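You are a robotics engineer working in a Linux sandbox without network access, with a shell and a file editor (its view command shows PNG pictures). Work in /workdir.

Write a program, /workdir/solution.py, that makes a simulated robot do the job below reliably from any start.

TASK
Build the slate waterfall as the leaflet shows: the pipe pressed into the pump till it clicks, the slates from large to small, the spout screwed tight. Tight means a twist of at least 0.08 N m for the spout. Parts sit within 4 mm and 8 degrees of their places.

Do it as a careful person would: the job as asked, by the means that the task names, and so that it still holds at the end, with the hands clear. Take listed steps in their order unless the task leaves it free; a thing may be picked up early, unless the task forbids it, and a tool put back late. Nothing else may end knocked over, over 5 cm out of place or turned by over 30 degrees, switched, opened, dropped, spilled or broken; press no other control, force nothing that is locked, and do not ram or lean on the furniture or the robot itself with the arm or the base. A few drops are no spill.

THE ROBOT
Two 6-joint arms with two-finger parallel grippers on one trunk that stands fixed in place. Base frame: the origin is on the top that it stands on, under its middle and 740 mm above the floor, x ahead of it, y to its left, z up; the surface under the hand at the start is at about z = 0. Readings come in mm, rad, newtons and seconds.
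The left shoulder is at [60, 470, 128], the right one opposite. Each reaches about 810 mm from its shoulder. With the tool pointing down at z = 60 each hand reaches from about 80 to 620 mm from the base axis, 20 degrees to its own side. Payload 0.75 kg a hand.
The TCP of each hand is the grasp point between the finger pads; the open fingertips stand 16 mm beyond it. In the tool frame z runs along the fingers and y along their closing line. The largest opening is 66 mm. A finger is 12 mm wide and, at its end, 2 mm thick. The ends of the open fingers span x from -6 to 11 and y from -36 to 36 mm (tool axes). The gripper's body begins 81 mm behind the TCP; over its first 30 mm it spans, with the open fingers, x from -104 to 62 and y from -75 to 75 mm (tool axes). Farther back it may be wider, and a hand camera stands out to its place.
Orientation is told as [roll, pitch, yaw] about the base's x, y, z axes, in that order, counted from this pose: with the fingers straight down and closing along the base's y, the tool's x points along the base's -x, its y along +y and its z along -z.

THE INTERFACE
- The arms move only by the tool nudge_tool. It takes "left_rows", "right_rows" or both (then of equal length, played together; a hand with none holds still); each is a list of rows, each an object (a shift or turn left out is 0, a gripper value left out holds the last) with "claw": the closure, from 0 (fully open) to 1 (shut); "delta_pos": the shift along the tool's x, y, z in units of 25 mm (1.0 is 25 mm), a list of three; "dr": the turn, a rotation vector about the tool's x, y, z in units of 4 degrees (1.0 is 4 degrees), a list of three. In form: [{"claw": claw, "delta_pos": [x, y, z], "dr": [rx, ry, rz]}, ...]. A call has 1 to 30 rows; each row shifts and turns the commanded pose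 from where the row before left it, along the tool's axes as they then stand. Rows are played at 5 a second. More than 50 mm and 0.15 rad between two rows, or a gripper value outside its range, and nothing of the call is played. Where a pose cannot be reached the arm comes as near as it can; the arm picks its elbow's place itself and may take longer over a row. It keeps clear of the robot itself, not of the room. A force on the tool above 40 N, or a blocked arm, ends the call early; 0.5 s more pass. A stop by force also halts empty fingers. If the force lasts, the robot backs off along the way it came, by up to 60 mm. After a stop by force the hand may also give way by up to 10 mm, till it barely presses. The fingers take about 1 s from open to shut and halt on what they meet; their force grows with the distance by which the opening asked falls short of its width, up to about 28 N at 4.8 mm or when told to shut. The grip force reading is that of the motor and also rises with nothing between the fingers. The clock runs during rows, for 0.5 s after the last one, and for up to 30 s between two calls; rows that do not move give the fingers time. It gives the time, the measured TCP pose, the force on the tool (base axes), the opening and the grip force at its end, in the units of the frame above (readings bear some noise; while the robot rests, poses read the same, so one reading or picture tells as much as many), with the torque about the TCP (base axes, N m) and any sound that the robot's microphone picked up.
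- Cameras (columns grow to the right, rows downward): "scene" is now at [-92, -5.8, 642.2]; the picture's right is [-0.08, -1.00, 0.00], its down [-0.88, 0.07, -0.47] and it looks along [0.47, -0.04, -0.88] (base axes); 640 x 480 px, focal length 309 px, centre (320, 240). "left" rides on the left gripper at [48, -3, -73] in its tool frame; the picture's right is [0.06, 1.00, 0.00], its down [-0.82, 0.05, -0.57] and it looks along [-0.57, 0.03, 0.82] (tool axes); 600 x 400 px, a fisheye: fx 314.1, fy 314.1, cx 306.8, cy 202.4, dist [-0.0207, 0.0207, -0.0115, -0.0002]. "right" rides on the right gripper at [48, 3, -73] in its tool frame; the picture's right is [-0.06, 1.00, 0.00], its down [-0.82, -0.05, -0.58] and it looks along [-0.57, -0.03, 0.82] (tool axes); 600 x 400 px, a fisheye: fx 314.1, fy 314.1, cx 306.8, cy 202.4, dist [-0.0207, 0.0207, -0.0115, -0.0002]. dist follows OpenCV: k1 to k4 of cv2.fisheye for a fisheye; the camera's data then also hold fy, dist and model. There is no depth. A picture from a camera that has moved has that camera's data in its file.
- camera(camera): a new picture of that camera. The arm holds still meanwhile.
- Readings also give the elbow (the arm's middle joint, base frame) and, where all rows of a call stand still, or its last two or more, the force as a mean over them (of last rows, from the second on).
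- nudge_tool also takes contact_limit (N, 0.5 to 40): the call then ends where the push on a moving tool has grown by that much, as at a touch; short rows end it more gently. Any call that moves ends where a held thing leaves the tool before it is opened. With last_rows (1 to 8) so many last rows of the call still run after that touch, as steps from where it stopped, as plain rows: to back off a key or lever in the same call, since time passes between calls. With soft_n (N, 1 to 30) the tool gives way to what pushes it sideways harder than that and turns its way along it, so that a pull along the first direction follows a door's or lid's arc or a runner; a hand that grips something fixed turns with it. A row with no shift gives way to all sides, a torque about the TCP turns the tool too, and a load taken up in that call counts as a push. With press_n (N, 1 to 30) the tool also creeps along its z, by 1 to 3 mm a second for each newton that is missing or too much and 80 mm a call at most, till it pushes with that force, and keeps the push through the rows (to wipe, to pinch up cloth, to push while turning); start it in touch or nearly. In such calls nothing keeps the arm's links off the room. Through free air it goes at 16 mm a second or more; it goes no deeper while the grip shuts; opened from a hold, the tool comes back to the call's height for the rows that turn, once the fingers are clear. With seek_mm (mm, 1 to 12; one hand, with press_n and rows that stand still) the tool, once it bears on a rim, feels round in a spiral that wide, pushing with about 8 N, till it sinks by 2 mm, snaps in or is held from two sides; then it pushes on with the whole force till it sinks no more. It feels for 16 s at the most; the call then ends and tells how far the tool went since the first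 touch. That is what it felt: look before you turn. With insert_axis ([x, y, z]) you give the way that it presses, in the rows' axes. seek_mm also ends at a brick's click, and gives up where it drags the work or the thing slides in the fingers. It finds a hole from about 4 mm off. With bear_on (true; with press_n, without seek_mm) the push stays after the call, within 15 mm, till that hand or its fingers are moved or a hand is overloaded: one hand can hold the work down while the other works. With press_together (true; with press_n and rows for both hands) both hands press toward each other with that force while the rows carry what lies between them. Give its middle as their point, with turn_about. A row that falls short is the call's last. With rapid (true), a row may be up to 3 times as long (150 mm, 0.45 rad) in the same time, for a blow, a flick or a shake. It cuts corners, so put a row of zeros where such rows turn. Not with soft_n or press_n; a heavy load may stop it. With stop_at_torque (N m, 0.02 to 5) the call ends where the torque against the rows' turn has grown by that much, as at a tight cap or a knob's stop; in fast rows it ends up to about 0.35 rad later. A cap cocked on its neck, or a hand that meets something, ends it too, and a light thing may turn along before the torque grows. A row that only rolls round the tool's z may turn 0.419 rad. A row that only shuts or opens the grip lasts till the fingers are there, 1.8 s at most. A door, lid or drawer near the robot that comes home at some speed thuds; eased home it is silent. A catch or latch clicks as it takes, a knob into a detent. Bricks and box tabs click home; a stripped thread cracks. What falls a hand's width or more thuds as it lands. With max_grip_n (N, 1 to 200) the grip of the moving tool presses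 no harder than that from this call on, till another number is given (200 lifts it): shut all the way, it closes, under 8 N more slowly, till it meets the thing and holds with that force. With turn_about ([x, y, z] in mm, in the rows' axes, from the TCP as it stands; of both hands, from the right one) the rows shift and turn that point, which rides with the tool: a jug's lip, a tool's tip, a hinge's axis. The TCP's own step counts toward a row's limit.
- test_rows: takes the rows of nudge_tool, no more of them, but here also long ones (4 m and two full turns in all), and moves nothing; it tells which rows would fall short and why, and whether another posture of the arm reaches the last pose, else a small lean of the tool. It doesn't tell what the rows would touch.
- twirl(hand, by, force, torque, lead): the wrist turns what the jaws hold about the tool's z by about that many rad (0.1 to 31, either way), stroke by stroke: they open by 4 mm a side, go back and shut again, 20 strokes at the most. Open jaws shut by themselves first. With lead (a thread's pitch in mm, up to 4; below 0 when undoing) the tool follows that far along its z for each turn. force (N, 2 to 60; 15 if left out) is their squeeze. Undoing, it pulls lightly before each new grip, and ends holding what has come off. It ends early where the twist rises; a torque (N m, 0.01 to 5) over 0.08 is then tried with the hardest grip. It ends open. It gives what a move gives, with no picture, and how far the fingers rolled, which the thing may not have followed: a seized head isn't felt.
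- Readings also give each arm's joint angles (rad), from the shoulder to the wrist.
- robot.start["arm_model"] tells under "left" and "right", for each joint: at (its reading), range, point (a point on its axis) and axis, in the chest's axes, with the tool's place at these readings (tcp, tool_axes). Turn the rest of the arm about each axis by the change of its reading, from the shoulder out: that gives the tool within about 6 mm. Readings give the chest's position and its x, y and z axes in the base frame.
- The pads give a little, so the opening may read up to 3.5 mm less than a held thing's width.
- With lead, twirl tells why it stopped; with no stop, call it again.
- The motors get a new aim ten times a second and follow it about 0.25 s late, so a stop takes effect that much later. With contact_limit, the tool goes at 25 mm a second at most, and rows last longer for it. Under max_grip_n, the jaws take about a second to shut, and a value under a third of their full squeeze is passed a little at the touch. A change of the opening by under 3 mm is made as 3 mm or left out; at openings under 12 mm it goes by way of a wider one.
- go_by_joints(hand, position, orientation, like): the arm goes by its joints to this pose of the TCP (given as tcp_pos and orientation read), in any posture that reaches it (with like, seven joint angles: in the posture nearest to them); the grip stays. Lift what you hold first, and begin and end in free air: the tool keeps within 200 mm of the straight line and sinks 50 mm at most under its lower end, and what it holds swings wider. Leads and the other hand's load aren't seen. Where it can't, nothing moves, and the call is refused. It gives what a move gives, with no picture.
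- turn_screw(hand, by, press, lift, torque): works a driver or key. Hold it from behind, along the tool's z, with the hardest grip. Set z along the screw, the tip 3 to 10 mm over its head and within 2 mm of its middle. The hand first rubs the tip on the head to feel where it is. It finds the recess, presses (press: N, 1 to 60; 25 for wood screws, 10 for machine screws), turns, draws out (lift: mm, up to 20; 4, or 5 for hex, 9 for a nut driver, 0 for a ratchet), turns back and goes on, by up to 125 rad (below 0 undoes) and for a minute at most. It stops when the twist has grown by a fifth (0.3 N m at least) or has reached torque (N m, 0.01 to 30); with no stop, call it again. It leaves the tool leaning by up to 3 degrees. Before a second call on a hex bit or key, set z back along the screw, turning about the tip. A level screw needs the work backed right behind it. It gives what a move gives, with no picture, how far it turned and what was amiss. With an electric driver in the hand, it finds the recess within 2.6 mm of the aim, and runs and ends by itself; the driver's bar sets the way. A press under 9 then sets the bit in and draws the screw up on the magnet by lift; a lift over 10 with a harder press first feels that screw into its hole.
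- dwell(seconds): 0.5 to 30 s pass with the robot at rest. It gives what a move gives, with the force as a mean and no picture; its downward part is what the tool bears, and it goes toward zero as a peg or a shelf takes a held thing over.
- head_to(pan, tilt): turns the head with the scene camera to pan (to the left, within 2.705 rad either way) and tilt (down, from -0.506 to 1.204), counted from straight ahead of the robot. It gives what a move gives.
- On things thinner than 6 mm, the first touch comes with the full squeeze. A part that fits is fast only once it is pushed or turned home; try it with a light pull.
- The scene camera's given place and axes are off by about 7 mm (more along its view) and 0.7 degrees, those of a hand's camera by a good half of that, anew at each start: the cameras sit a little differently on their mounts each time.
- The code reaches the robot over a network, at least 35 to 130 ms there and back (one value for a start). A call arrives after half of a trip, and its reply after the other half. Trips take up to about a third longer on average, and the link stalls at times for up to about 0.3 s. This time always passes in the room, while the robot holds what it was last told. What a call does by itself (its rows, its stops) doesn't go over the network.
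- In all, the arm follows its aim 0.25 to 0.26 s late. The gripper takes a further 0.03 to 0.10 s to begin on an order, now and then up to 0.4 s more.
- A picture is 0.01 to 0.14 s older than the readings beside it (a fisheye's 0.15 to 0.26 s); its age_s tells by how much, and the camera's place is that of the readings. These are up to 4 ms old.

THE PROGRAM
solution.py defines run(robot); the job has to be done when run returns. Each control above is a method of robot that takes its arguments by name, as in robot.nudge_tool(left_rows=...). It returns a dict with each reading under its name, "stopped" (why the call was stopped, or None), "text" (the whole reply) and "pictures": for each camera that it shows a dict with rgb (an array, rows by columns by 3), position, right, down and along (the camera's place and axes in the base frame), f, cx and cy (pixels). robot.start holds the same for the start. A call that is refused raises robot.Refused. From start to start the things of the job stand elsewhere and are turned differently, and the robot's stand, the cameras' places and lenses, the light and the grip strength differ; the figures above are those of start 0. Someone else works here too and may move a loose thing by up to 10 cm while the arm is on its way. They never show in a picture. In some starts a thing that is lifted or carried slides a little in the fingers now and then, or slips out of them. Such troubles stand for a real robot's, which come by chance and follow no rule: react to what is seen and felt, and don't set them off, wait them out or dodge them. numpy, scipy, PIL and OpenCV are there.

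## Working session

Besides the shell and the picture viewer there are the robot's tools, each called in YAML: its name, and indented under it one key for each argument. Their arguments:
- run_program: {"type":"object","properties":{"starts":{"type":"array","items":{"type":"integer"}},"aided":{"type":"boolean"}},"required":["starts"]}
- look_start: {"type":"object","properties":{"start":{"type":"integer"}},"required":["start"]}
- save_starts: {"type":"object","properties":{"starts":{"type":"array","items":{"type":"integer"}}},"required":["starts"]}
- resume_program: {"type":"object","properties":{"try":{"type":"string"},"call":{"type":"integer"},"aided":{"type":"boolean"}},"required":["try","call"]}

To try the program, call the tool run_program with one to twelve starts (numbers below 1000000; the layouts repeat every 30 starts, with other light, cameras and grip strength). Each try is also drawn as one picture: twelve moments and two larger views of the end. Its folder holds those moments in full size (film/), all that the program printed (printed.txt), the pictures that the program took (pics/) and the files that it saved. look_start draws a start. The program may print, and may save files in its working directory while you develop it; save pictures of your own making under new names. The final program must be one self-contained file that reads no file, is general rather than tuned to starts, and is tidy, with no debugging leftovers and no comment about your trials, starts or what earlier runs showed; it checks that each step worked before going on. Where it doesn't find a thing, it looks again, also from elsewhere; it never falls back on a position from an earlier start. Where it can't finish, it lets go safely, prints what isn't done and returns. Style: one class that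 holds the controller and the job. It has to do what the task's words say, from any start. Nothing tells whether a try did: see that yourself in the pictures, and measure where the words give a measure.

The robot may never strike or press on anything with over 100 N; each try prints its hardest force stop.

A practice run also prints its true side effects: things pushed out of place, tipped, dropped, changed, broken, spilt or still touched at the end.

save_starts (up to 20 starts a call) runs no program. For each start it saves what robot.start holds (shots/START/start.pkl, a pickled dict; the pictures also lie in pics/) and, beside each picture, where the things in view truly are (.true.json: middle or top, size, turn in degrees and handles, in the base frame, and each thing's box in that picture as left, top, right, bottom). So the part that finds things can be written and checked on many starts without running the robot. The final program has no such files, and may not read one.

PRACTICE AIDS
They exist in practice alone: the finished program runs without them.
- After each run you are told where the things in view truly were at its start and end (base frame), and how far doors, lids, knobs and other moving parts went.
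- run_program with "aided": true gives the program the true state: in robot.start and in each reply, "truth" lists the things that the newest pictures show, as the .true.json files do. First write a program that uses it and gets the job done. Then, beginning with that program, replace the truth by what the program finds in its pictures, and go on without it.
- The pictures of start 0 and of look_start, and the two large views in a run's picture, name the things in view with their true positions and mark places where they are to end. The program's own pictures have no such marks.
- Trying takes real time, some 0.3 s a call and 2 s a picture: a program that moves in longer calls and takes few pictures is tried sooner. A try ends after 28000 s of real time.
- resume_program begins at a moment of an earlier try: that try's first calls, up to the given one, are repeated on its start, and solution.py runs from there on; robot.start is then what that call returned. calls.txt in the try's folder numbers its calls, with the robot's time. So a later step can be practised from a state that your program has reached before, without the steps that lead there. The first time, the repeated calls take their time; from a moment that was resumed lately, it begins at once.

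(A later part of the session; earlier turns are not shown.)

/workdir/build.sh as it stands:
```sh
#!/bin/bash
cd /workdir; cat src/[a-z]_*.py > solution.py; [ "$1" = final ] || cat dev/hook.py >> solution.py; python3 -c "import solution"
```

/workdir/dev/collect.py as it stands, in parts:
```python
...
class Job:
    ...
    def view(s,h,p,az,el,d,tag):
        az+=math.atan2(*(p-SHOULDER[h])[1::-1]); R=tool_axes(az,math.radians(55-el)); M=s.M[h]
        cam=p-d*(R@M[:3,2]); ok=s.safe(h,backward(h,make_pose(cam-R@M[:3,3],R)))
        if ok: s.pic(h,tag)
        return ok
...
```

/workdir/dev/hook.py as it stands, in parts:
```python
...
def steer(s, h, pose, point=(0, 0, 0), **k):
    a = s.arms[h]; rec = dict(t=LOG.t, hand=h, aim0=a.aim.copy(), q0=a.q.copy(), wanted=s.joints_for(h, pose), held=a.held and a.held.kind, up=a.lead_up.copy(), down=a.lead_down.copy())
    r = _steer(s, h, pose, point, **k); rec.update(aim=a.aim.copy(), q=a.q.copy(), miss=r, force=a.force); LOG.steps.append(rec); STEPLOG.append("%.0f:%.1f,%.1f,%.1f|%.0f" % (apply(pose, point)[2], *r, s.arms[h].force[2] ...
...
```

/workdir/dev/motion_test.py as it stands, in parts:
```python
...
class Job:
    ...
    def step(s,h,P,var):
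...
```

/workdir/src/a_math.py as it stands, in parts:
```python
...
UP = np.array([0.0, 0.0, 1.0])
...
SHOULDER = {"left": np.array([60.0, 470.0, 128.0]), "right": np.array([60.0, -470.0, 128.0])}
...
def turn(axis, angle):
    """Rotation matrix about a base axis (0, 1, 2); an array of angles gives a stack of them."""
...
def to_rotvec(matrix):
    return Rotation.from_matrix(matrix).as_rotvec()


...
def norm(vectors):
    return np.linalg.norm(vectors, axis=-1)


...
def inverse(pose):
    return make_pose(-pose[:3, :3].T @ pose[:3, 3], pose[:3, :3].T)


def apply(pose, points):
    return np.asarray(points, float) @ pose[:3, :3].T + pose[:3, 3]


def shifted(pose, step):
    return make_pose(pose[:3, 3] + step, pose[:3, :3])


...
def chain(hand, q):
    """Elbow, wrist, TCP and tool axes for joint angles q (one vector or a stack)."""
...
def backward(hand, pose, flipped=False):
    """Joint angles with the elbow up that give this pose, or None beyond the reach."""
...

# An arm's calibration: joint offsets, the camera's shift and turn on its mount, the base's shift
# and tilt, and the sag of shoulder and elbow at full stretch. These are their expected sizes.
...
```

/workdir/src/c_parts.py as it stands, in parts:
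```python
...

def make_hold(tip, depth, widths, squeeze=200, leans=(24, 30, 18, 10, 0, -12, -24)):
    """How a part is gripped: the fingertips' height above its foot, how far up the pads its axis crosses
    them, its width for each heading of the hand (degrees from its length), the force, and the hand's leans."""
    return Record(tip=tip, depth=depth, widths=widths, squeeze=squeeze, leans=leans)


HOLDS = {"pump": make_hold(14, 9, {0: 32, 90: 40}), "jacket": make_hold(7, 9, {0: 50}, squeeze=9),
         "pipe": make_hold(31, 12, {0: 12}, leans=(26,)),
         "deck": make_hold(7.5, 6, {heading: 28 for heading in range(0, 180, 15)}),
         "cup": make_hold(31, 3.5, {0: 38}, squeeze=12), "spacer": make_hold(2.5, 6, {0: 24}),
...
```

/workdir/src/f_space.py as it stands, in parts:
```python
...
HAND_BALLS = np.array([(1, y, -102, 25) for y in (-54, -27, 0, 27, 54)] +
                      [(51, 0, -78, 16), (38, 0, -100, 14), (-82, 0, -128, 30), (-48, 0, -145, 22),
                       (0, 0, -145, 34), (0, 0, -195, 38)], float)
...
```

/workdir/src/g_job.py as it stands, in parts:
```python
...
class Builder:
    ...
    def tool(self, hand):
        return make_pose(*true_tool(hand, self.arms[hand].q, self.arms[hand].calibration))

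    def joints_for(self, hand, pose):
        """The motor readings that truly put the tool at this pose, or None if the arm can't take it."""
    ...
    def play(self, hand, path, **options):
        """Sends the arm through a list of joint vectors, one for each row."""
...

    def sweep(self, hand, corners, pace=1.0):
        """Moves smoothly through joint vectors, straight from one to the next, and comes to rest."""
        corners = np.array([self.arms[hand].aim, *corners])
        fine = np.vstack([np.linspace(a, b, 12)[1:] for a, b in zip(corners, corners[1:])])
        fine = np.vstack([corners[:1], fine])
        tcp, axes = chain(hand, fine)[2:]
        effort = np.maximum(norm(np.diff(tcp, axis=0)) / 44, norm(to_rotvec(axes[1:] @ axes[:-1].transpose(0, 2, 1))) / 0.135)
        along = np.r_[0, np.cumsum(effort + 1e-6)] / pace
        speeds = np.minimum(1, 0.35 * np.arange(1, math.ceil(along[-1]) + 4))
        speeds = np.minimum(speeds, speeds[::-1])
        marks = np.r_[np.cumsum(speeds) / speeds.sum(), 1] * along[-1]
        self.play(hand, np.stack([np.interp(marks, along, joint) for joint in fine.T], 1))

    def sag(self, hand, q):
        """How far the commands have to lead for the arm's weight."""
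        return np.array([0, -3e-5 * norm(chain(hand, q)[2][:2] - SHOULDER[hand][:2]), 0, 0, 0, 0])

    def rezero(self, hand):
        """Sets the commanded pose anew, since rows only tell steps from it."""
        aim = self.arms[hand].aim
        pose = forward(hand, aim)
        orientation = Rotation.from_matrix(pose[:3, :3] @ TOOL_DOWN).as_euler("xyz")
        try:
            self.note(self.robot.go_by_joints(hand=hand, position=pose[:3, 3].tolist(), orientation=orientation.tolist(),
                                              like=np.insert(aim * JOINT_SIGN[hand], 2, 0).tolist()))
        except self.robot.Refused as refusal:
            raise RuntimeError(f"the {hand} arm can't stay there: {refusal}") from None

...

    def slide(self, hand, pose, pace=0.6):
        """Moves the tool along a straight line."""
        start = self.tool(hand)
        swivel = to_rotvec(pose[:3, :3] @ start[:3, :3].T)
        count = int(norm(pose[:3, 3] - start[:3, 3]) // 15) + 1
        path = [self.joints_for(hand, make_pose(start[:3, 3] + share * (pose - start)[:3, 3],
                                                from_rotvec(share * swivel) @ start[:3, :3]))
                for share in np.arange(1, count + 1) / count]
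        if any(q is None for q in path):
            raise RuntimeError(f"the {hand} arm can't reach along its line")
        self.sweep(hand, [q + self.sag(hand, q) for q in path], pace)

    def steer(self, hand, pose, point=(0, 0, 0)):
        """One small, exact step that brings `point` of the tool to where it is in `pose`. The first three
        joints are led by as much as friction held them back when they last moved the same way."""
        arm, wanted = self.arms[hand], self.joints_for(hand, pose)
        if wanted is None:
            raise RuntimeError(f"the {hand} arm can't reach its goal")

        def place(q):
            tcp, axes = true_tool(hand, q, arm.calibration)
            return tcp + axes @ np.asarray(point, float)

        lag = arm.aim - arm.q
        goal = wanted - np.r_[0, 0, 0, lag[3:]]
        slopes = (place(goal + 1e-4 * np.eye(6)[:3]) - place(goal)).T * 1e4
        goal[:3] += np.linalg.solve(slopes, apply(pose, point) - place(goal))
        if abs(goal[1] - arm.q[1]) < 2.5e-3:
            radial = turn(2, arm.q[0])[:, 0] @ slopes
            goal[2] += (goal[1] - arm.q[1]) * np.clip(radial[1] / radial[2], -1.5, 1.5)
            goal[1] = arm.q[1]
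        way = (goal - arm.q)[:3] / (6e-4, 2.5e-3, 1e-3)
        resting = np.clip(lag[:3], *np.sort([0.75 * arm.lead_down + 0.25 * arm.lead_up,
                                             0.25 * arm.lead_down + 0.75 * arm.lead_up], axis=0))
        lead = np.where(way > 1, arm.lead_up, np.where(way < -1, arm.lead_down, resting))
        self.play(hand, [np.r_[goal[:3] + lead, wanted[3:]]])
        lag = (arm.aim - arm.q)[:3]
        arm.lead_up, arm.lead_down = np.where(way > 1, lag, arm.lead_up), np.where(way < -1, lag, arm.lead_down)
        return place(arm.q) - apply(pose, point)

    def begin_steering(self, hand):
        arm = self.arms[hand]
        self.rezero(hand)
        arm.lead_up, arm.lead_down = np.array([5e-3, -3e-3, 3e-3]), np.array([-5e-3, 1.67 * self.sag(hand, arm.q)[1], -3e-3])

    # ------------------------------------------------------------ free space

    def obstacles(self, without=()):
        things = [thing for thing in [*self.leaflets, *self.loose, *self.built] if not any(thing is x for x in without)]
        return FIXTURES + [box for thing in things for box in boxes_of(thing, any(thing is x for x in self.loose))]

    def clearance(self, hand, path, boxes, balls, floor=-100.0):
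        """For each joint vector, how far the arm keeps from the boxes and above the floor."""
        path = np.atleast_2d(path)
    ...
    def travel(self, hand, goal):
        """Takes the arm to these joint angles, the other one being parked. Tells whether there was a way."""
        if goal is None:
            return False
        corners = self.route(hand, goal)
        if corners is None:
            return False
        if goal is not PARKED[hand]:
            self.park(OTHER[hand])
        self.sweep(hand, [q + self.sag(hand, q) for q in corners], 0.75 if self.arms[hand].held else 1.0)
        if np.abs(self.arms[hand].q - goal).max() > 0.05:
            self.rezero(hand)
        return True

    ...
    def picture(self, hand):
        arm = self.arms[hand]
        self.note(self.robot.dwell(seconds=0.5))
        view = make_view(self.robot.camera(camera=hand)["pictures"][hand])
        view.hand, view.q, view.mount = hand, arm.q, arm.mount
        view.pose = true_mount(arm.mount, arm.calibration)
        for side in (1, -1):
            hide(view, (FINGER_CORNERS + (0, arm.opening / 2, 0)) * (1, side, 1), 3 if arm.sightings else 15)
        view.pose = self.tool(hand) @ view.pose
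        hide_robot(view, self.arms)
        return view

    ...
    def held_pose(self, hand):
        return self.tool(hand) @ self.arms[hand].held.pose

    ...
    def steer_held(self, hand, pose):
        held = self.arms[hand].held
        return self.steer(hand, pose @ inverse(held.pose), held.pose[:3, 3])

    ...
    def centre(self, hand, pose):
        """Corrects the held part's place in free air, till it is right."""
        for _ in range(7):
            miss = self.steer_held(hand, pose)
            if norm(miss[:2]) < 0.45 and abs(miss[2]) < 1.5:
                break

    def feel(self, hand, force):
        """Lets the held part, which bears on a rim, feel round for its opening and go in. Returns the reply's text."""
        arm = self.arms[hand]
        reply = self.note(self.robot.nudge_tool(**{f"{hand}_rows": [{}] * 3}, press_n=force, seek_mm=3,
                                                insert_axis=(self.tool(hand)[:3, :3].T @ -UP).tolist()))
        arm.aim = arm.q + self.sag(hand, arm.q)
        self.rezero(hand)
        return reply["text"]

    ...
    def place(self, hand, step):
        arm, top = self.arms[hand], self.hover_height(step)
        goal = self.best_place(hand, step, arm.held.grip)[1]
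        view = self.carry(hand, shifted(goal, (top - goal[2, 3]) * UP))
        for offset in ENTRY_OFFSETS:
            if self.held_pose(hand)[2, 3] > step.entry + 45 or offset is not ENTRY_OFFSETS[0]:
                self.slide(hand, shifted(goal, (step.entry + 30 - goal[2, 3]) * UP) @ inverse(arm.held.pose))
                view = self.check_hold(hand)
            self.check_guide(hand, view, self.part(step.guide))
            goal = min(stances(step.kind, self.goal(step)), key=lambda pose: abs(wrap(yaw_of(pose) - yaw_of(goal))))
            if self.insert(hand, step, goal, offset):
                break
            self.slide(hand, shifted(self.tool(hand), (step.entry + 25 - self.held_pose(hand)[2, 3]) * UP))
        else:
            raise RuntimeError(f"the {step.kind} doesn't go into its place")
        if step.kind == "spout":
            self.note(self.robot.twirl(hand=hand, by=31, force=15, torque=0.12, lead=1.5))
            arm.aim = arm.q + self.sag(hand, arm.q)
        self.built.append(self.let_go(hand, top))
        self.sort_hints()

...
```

```bash
cd /workdir && python3 - <<'E'
p='src/a_math.py'; s=open(p).read()
s=s.replace('''# An arm's calibration:''','''def lead(hand, q, way=0.0):
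    """How far the commands have to lead the joints, against the arm's weight and against the friction
    of joints that are to move forward (`way` 1) or backward (-1)."""
    elbow, wrist = (((point - SHOULDER[hand]) * turn(2, q[..., 0])[..., 0]).sum(-1) for point in chain(hand, q)[:2])
    weight, friction = np.zeros_like(q), np.zeros_like(q) + (5.7, 0, 8, 2.5, 2.6, 4)
    weight[..., 1], weight[..., 2], friction[..., 1] = (110 - wrist) / 19, (elbow - wrist) / 30, np.abs(wrist) / 39
    return (weight + friction * way) / 1000


def way_of(change):
    return np.clip(change / 1.2e-3, -1, 1)


# An arm's calibration:''')
open(p,'w').write(s)

p='src/g_job.py'; s=open(p).read()
a=s.index('    def sweep(self'); b=s.index('    def rezero(self')
s=s[:a]+'''    def sweep(self, hand, corners, pace=1.0):
        """Moves smoothly through joint vectors, straight from one to the next, and comes to rest."""
        corners = np.array([self.arms[hand].q, *corners])
        fine = np.vstack([corners[:1], *(np.linspace(a, b, 12)[1:] for a, b in zip(corners, corners[1:]))])
        tcp, axes = chain(hand, fine)[2:]
        effort = np.maximum(norm(np.diff(tcp, axis=0)) / 33, norm(to_rotvec(axes[1:] @ axes[:-1].transpose(0, 2, 1))) / 0.1)
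        along = np.r_[0, np.cumsum(effort + 1e-6)] / pace
        speeds = np.minimum(1, 0.35 * np.arange(1, math.ceil(along[-1]) + 4))
        speeds = np.minimum(speeds, speeds[::-1])
        marks = np.r_[0, np.cumsum(speeds) / speeds.sum()] * along[-1]
        path = np.stack([np.interp(marks, along, joint) for joint in fine.T], 1)
        aims = path[1:] + lead(hand, path[1:], way_of(np.diff(path, axis=0)))
        self.play(hand, [*aims, aims[-1]])

'''+s[b:]
s=s.replace("self.sweep(hand, [q + self.sag(hand, q) for q in path], pace)","self.sweep(hand, path, pace)")
s=s.replace("self.sweep(hand, [q + self.sag(hand, q) for q in corners], 0.75 if self.arms[hand].held else 1.0)","self.sweep(hand, corners, 0.85 if self.arms[hand].held else 1.0)")
s=s.replace("arm.q + self.sag(hand, arm.q)","arm.q + lead(hand, arm.q)")
s=s.replace("def slide(self, hand, pose, pace=0.6):","def slide(self, hand, pose, pace=0.7):")
a=s.index('    def steer(self'); b=s.index('    # ------------------------------------------------------------ free space')
s=s[:a]+'''    def steer(self, hand, pose, point=(0, 0, 0)):
        """One small, exact step toward a pose; tells by how much `point` of the tool has missed its place.
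        What each joint lacks trims its lead for further steps the same way."""
        arm, goal = self.arms[hand], self.joints_for(hand, pose)
        if goal is None:
            raise RuntimeError(f"the {hand} arm can't reach its goal")
        way = way_of(goal - arm.q)
        shares = np.array([1 + way, 1 - way]) / 2
        self.play(hand, [goal + lead(hand, goal, way) + (shares * arm.trim).sum(0)])
        arm.trim += 0.35 * shares * np.clip(goal - arm.q, -0.008, 0.008)
        return apply(self.tool(hand), point) - apply(pose, point)

    def begin_steering(self, hand):
        self.rezero(hand)
        self.arms[hand].trim = np.zeros((2, 6))

'''+s[b:]
s=s.replace('''        view.hand, view.q, view.mount = hand, arm.q, arm.mount
''','''        fine = backward(hand, view.pose @ inverse(arm.mount))
        arm.q = fine if fine is not None and np.abs(fine - arm.q).max() < 0.01 else arm.q
        view.hand, view.q, view.mount = hand, arm.q, arm.mount
''')
s=s.replace('''        for _ in range(7):
            miss = self.steer_held(hand, pose)
            if norm(miss[:2]) < 0.45 and abs(miss[2]) < 1.5:
                break''','''        for _ in range(4):
            if norm(self.steer_held(hand, pose)[:2]) < 0.7:
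                break''')
s=s.replace('''            self.slide(hand, shifted(self.tool(hand), (step.entry + 25 - self.held_pose(hand)[2, 3]) * UP))
''','''            self.slide(hand, shifted(self.tool(hand), (step.entry + 25 - self.held_pose(hand)[2, 3]) * UP))
            self.begin_steering(hand)
''')
open(p,'w').write(s)

p='src/c_parts.py'; s=open(p).read()
s=s.replace("leans=(24, 30, 18, 10, 0, -12, -24)","leans=(24, 30, 38, 18, 10, 0, -12, -24)").replace("leans=(26,)","leans=(41,)")
s=s.replace("for heading in range(0, 180, 15)})","for heading in range(0, 180, 15)}, leans=(41,))").replace('make_hold(7.5, 6, {heading','make_hold(9, 6, {heading')
open(p,'w').write(s)
p='src/f_space.py'; s=open(p).read()
s=s.replace("(-82, 0, -128, 30), (-48, 0, -145, 22),","(-30, 0, -107, 25), (-56, 0, -116, 26), (-80, 0, -125, 28), (-48, 0, -145, 22),")
open(p,'w').write(s)
p='dev/hook.py'; s=open(p).read()
s=s.replace(", up=a.lead_up.copy(), down=a.lead_down.copy())",", trim=a.trim.copy())")
open(p,'w').write(s)
E
./build.sh
```

```text
(no output)
```

run_program:
  starts: [60]
  aided: true

```text
start 60: the program ran to its end; ended at 880 s after 701 calls; force stops 0; side effects: fall pot1 is still touched; picture: runs/027_start60/film.png
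truly, at the start (base frame, mm): waterfall basin middle [178.0, 9.0, 28.0], turned 2.0 degrees; cordless pump middle [396.0, 75.0, 17.0], turned -100.0 degrees; filter jacket middle [35.0, 168.0, 13.0], turned -119.0 degrees; basin deck middle [334.0, 295.0, 11.0], turned -90.0 degrees; largest slate middle [189.0, -203.0, 5.0], turned -84.0 degrees; spacer middle [347.0, -129.0, 7.0], turned -92.0 degrees; large slate middle [414.0, -182.0, 5.0], turned -84.0 degrees; spacer middle [355.0, -453.0, 7.0], turned 47.0 degrees; middle slate middle [386.0, -47.0, 5.0], turned 47.0 degrees; spacer middle [357.0, -303.0, 7.0], turned -123.0 degrees; small slate middle [31.0, -131.0, 5.0], turned -117.0 degrees; spacer middle [438.0, -363.0, 7.0], turned -86.0 degrees; smallest slate middle [276.0, -313.0, 5.0], turned 160.0 degrees; plant cup middle [161.0, -342.0, 33.0], turned -166.0 degrees; plant cup middle [349.0, -509.0, 33.0], turned -8.0 degrees; riser pipe middle [158.0, 322.0, 84.0], turned -101.0 degrees
truly, at the end (base frame, mm): waterfall basin middle [178.0, 10.0, 28.0], turned 2.0 degrees; basin deck middle [177.0, 11.0, 57.0], turned 2.0 degrees; largest slate middle [189.0, -203.0, 5.0], turned -84.0 degrees; spacer middle [347.0, -129.0, 7.0], turned -92.0 degrees; large slate middle [414.0, -182.0, 5.0], turned -84.0 degrees; spacer middle [355.0, -453.0, 7.0], turned 47.0 degrees; middle slate middle [386.0, -47.0, 5.0], turned 47.0 degrees; spacer middle [357.0, -303.0, 7.0], turned -123.0 degrees; small slate middle [31.0, -131.0, 5.0], turned -117.0 degrees; spacer middle [438.0, -363.0, 7.0], turned -86.0 degrees; smallest slate middle [276.0, -313.0, 5.0], turned 160.0 degrees; plant cup middle [100.0, -38.0, 56.0], turned -167.0 degrees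; plant cup middle [256.0, 61.0, 104.0], turned -77.0 degrees; riser pipe middle [178.0, 10.0, 106.0], turned 36.0 degrees; spout middle [336.0, -222.0, 15.0], turned 57.0 degrees; spade head middle [155.0, 695.0, 26.0], turned -90.0 degrees
SystemError('too many recoveries')
END t=880 cpu=21 pics=114
```

```bash
cd /workdir && W=230 ./lg 027 | sed -n '2,$p' | grep -v "place left\|place right" | head -100
```

```text
  93 calibrated left [0.33, 0.4, 0.32, 0.37, 0.28, 0.3, 0.36, 0.33, 0.43] [ 0.2 -0.  -0.3  0.6  1.4 -1.7] [-0.2  0.2  0.5]
 105 inspect -> left basin (178.2 11.3 -0.0 y2.0 t0.0) true waterfall basin [178.0, 9.0, 28.0] y2
 105 install ======== pump
 110 confirm -> True left pump (395.8 77.8 0.0 y80.2 t0.0) 1.84 #31 true cordless pump [396.0, 75.0, 17.0] y-100
 110 pick pump left lean 24 w 32 cost 2.0 from (395.8 77.8 0.0 y-99.8 t0.0) to (178.2 11.3 6.0 y2.0 t0.0)
 118 fit#32 pick pump sup 0.72 seen 0.97 moved [ 0.1  0.4 -0.8] [0.  0.  1.2]
 125 steps 60:0.2,1.5,-0.9|2 50:0.2,-0.1,-0.8|0 42:0.6,0.7,-0.7|2 35:0.4,0.8,-0.8|2 29:0.8,0.3,-0.2|1 24:0.1,0.6,0.8|3 20:-0.7,0.3,-0.0|2
 131 check_hold -> #33 sup 0.85 moved [-0.  -0.2  1.1] [-0.4  0.1 -0.6] at (394.6 79.6 98.8 y-99.4 t0.9) w31.6
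 131 pick -> width 31.6
 139 check_hold -> #34 sup 0.82 moved [0.  0.1 0. ] [ 0.6 -0.6 -0.3] at (176.0 10.2 97.9 y1.6 t0.4) w31.6
 142 check_hold -> #35 sup 0.82 moved [-0.2  0.  -0.1] [-0.3  0.3  0.3] at (176.4 12.6 40.1 y2.3 t0.4) w31.6
 142 fit#36 check_guide basin sup 0.95 seen 0.25 moved [-0.2 -0.   0.4] [0.  0.  0.1]
 146 lower -> 32:-0.9,1.4,-1.6|1 26:-0.7,1.8,-2.5|1 21:-0.4,-0.7,0.3|1 17:-0.1,-0.6,-0.4|1
 147 centre -> 15:0.3,-0.5,-0.6|1
 149 lower -> 12:1.5,-0.0,0.6|1 9:0.3,-0.1,-0.1|0 7:-0.1,0.5,0.8|2
 150 check_hold -> #37 sup 0.75 moved [-0. -0. -0.] [-0.1  0.1 -0. ] at (177.3 11.8 6.8 y1.9 t0.1) w31.6
 152 lower -> CONTACT 4:0.3,0.3,2.2|3 1:0.4,0.1,5.1|12
 153 check_hold -> #38 sup 0.81 moved [-0.2 -0.1  0.1] [-0.2  0.3 -0.1] at (178.1 11.4 6.2 y1.6 t0.3) w31.6
 153 insert -> True rel (0.1 0.1 0.2 y-0.5 t0.3)
 169 fit#42 measure pump sup 0.91 seen 1.00 moved [-0.1  0.   0.4] [0.4 0.3 0.1] rel (0.1 0.1 6.3 y-0.4 t0.2)
 169 inspect -> left basin (178.1 11.2 0.0 y2.0 t0.0) true waterfall basin [178.0, 9.0, 28.0] y2
 169 install ======== jacket
 173 confirm -> True left jacket (35.1 168.7 0.0 y61.6 t0.0) 1.98 #44 true filter jacket [35.0, 168.0, 13.0] y-119
 173 pick jacket left lean 10 w 50 cost 1.5 from (35.1 168.7 0.0 y-118.4 t0.0) to (178.2 11.3 12.0 y1.6 t0.0)
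 180 fit#45 pick jacket sup 0.98 seen 1.00 moved [0.3 0.4 0.4] [0.  0.  0.1]
 187 steps 53:-0.4,1.0,-1.1|2 43:-0.0,0.8,-0.9|1 35:-0.0,-0.0,-1.0|2 28:0.5,0.1,0.1|2 22:1.0,-0.1,-0.7|2 17:-0.0,0.7,0.4|2 13:-0.8,0.8,0.4|2
 194 check_hold -> #46 sup 0.87 moved [ 0.3  0.2 -0.1] [ 1.  -0.6  0.3] at (34.9 170.5 100.1 y-117.9 t1.1) w49.5
 194 pick -> width 49.5
 204 check_hold -> #47 sup 0.96 moved [-0.1 -0.3  0. ] [-0.8 -0.1  0.1] at (179.6 10.3 101.6 y2.0 t1.2) w49.5
 207 check_hold -> #48 sup 0.94 moved [0.2 0.1 0.1] [ 0.2 -0.3  0. ] at (178.5 11.1 68.6 y1.9 t0.2) w49.5
 207 fit#49 check_guide pump sup 0.88 seen 0.34 moved [ 0.6  0.1 -0. ] [0.  0.  0.1]
 210 lower -> 60:-1.3,-0.2,-1.2|0 54:-0.5,0.8,-1.9|1 49:-0.2,-0.1,0.0|0 45:-0.4,0.0,0.7|1
 211 centre -> 42:0.3,-0.5,-0.7|2
 214 lower -> 40:-0.6,-0.8,0.2|2 37:-0.6,0.4,0.4|1 34:-0.4,-0.3,0.1|2
 215 check_hold -> #50 sup 0.97 moved [-0.1 -0.  -0.1] [-0.1  0.3 -0. ] at (177.9 11.1 33.5 y1.5 t0.5) w49.5
 220 lower -> CONTACT 31:0.8,-0.6,0.2|1 26:-0.6,0.8,0.5|1 21:-0.6,0.4,-0.8|1 16:0.3,0.3,0.5|1 13:0.2,0.3,-0.2|2 10:0.5,-0.0,2.1|4 7:0.8,-1.4,4.8|10
 222 check_hold -> #59 sup 0.78 moved [0.1 0.2 0.3] [ 0.8 -0.3  0.1] at (179.1 10.2 11.9 y1.7 t0.6) w49.5
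 222 insert -> True rel (0.3 -1.1 -0.1 y0.0 t0.6)
 236 fit#63 measure pump sup 0.95 seen 0.73 moved [-0.9 -1.  -0. ] [-0.4  0.3 -0.2] rel (-0.2 -0.8 6.2 y-0.5 t0.5)
 236 fit#64 measure jacket sup 0.94 seen 1.00 moved [-0.6 -0.1  0.6] [-0.9  0.3 -0.2] rel (0.4 -1.1 12.4 y-0.5 t0.4)
 236 inspect -> left basin (178.0 11.3 -0.0 y2.1 t0.0) true waterfall basin [178.0, 9.0, 28.0] y2
 236 install ======== pipe
 242 confirm -> True left pipe (156.2 323.0 5.0 y0.0 t0.0) 1.84 #66 true riser pipe [158.0, 322.0, 84.0] y-101
 242 pick pipe left lean 41 w 12 cost 4.5 from (156.2 323.0 5.0 y75.0 t0.0) to (178.1 10.7 26.0 y-148.4 t0.0)
 251 fit#67 pick pipe sup 0.89 seen 0.96 moved [ 0.5  0.1 -0.5] [0. 0. 0.]
 261 steps 83:-0.9,0.4,-0.3|2 73:0.1,-0.2,-0.1|2 65:-0.1,-0.3,-0.6|2 58:-0.4,-0.4,-0.5|2 52:-0.4,0.3,-0.6|1 47:-0.3,-0.3,0.0|2 43:0.0,0.1,-0.3|2
 267 check_hold -> #68 sup 0.96 moved [ 2.6 -0.1  0.1] [ 0.1 -0.7  0. ] at (156.9 323.2 99.4 y75.0 t0.3) w10.7
 267 pick -> width 10.7
 281 check_hold -> #69 sup 0.94 moved [-1.4 -0.1  1.2] [-0.1  0.  -0. ] at (181.6 10.4 100.4 y-148.3 t0.7) w10.7
 284 check_hold -> #70 sup 0.93 moved [-0.4  0.   0.4] [ 0.  -0.1 -0. ] at (179.7 12.1 68.1 y-148.6 t0.3) w10.7
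 284 fit#71 check_guide pump sup 0.79 seen 0.46 moved [0.6 0.1 0.1] [ 0.   0.  -0.2]
 288 lower -> 60:0.6,0.3,-1.2|2 54:0.2,0.9,-1.6|2 49:0.4,0.7,-1.3|2 45:-0.1,0.7,-0.9|2
 289 centre -> 42:-0.0,0.8,-1.5|2 42:-0.0,-0.0,-1.5|-1
 292 lower -> 40:-0.1,-0.3,1.4|1 37:-0.2,0.3,0.4|1 34:-0.3,-0.1,-0.3|2
 293 check_hold -> #72 sup 0.82 moved [ 1.2 -0.  -0.6] [-0.  -0.7 -0. ] at (177.8 10.6 32.7 y-148.7 t0.5) w10.7
 311 REPLY nudge_tool None ['the left tool went since the first touch: [0.5, -1.2, -1.6]']
 313 check_hold -> #81 sup 0.69 moved [-1.4 -1.  -1.8] [-1.4  0.9  0. ] at (178.0 10.5 24.4 y-149.5 t1.9) w10.8
 313 insert -> True rel (0.6 -0.1 -1.6 y-0.9 t1.9)
 332 fit#85 measure pipe sup 0.87 seen 1.00 moved [-0.6 -0.1  2.2] [ 1.5  0.7 -0. ] rel (0.5 -0.5 26.7 y-151.6 t0.3)
 332 inspect -> left basin (177.9 11.1 -0.1 y2.1 t0.0) true waterfall basin [178.0, 9.0, 28.0] y2
 332 install ======== deck
 338 confirm -> True left deck (332.6 297.1 0.0 y90.5 t0.0) 1.97 #86 true basin deck [334.0, 295.0, 11.0] y-90
 338 pick deck left lean 41 w 28 cost 1.9 from (332.6 297.1 0.0 y90.5 t0.0) to (178.4 10.5 46.0 y-177.9 t0.0)
 348 fit#87 pick deck sup 0.91 seen 0.78 moved [ 0.1 -0.1 -0.9] [0. 0. 0.]
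 355 steps 55:-0.7,0.5,-0.3|2 45:0.5,0.2,-0.1|2 37:0.2,0.6,-0.4|2 30:-0.7,0.3,-0.6|2 24:-0.0,0.2,-0.6|1 19:0.4,0.1,0.3|1 15:-0.8,0.2,-0.5|2
 362 check_hold -> #88 sup 0.82 moved [-0.1  0.3  0.7] [ 0.1 -0.   0.1] at (333.9 299.1 98.7 y90.7 t0.7) w27.4
 362 pick -> width 27.4
 373 check_hold -> #97 sup 0.68 moved [ 0.1 -0.1  0. ] [0. 0. 0.] at (177.5 11.2 207.6 y-177.6 t0.6) w27.4
 373 fit#98 check_guide pipe sup 0.00 seen 0.00 moved [0. 0. 0.] [0. 0. 0.]
 377 lower -> 204:-1.3,1.4,-1.8|0 198:-1.0,0.4,-1.8|0 193:0.3,0.3,0.2|1 189:0.1,0.9,-1.8|0
 378 centre -> 186:-0.5,0.4,-2.2|-1
 380 lower -> 184:1.0,0.3,-0.2|2 181:-0.8,-0.2,-1.8|-0 178:-1.2,-0.7,-0.3|-1
 381 check_hold -> #99 sup 0.72 moved [-0.  0. -0.] [ 0. -0.  0.] at (177.1 9.5 177.8 y-178.0 t0.5) w27.4
 403 lower -> CONTACT 165:0.3,0.4,-0.7|1 160:-0.9,0.2,-0.8|0 155:-0.8,-0.4,0.3|0 150:-0.4,-0.2,0.4|1 145:1.0,-0.4,-0.7|1 140:0.2,-0.7,-0.8|1 135:-0.8,0.1,0.2|0 .. 65:0.1,0.1,-0.0|1 60:-0.8,0.5,-0.2|2 55:-0.6,-0.4,0.9|3 50:-0.4,0.4
 404 check_hold -> #100 sup 0.74 moved [-0.3  0.6  0. ] [ 2.2  1.6 -0.7] at (178.3 10.5 51.6 y-178.3 t2.9) w27.4
 407 REPLY nudge_tool stopped in row 3 (left hand): it sank and bears again, or is held from two sides; the commanded pose is now the measured one ['the left tool went since the first touch: [0.5, 0.3, -6.3]']
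 409 check_hold -> #101 sup 0.72 moved [ 0.6 -0.6  0.1] [-2.2 -2.2  1. ] at (178.2 11.6 45.6 y-177.9 t0.3) w27.4
 409 insert -> True rel (0.2 -1.1 -0.4 y-0.0 t0.3)
 424 fit#105 measure pipe sup 0.89 seen 0.96 moved [-0.3 -0.5  0.5] [ 0.2  0.1 -0. ] rel (0.5 0.1 27.2 y-151.6 t0.2)
 424 fit#106 measure deck sup 0.92 seen 0.84 moved [-0.4  0.3  0.2] [0.1 0.1 0. ] rel (0.7 0.2 45.9 y-180.0 t0.1)
 424 inspect -> left basin (178.2 11.1 0.1 y2.0 t0.0) true waterfall basin [178.0, 9.0, 28.0] y2
 424 install ======== cup
 494 calibrated right [0.35, 0.43, 0.31, 0.39, 0.43, 0.47, 0.59, 0.42, 0.28] [-1.6 -0.3 -0.1  5.1  0.4  2.4] [-6.6 -0.7 -2.1]
 498 confirm -> True right cup (161.4 -339.0 0.0 y0.0 t0.0) 1.73 #147 true plant cup [161.0, -342.0, 33.0] y-166
 510 fit#151 measure pipe sup 0.80 seen 0.94 moved [-0.5 -0.1 -0.6] [-0. -0.  0.] rel (0.9 0.5 26.6 y-151.6 t0.2)
 510 fit#152 measure deck sup 0.95 seen 0.84 moved [-0.1 -0.2 -0.5] [ 0.3 -0.1  0.2] rel (0.8 0.3 45.4 y-179.8 t0.3)
 510 inspect -> right basin (177.8 11.9 -0.1 y1.4 t0.0) true waterfall basin [178.0, 9.0, 28.0] y2
 510 pick cup right lean 10 w 38 cost 3.4 from (161.4 -339.0 0.0 y45.0 t0.0) to (102.7 -37.4 23.0 y47.1 t0.0)
 518 fit#153 pick cup sup 0.69 seen 1.00 moved [-0.3 -0.3  1.3] [0. 0. 0.]
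 525 steps 78:-0.7,-0.2,0.5|2 68:-1.1,-1.1,-0.1|1 60:0.8,-0.5,-0.2|2 53:0.7,-0.4,-0.6|2 47:-0.2,-0.4,-0.3|2 42:-0.1,-0.5,-0.1|3 38:-0.4,0.4,0.2|2
 532 check_hold -> #154 sup 0.64 moved [0.8 0.5 0.2] [-0.2 -0.5 -0. ] at (161.8 -339.4 99.9 y45.5 t0.3) w36.8
 532 pick -> width 36.8
 538 check_hold -> #155 sup 0.64 moved [-0.  -0.   0.1] [ 0.  -0.1  0. ] at (102.1 -33.1 121.2 y46.5 t0.3) w36.8
 541 check_hold -> #156 sup 0.56 moved [ 0.   0.1 -0.7] [ 0.3  0.3 -0. ] at (102.7 -36.0 80.3 y46.4 t0.2) w36.8
 541 fit#157 check_guide deck sup 0.93 seen 0.23 moved [0.1 0.4 0. ] [ 0.  -0.  -0.1]
 544 lower -> 72:0.1,-0.2,-0.9|2 66:0.1,-0.5,-0.8|1 61:0.4,-0.8,-0.4|2 57:-0.5,-0.6,-0.3|2
 545 centre -> 54:-0.4,0.4,0.2|1
 548 lower -> 52:0.3,-0.1,0.2|2 49:-0.2,-0.7,-0.5|1 46:-0.1,0.1,-0.3|0
 549 check_hold -> #158 sup 0.54 moved [-3.  -1.8  1. ] [-2.1  1.3 -0. ] at (101.4 -39.4 47.1 y46.5 t2.5) w36.8
 554 lower -> CONTACT 43:-0.0,0.2,0.6|-2 38:-0.2,-0.1,0.0|2 33:0.4,-0.8,-0.3|2 28:-0.4,-0.7,-0.9|1 24:-0.7,-0.4,0.2|3 21:-0.6,-0.3,3.1|9
```

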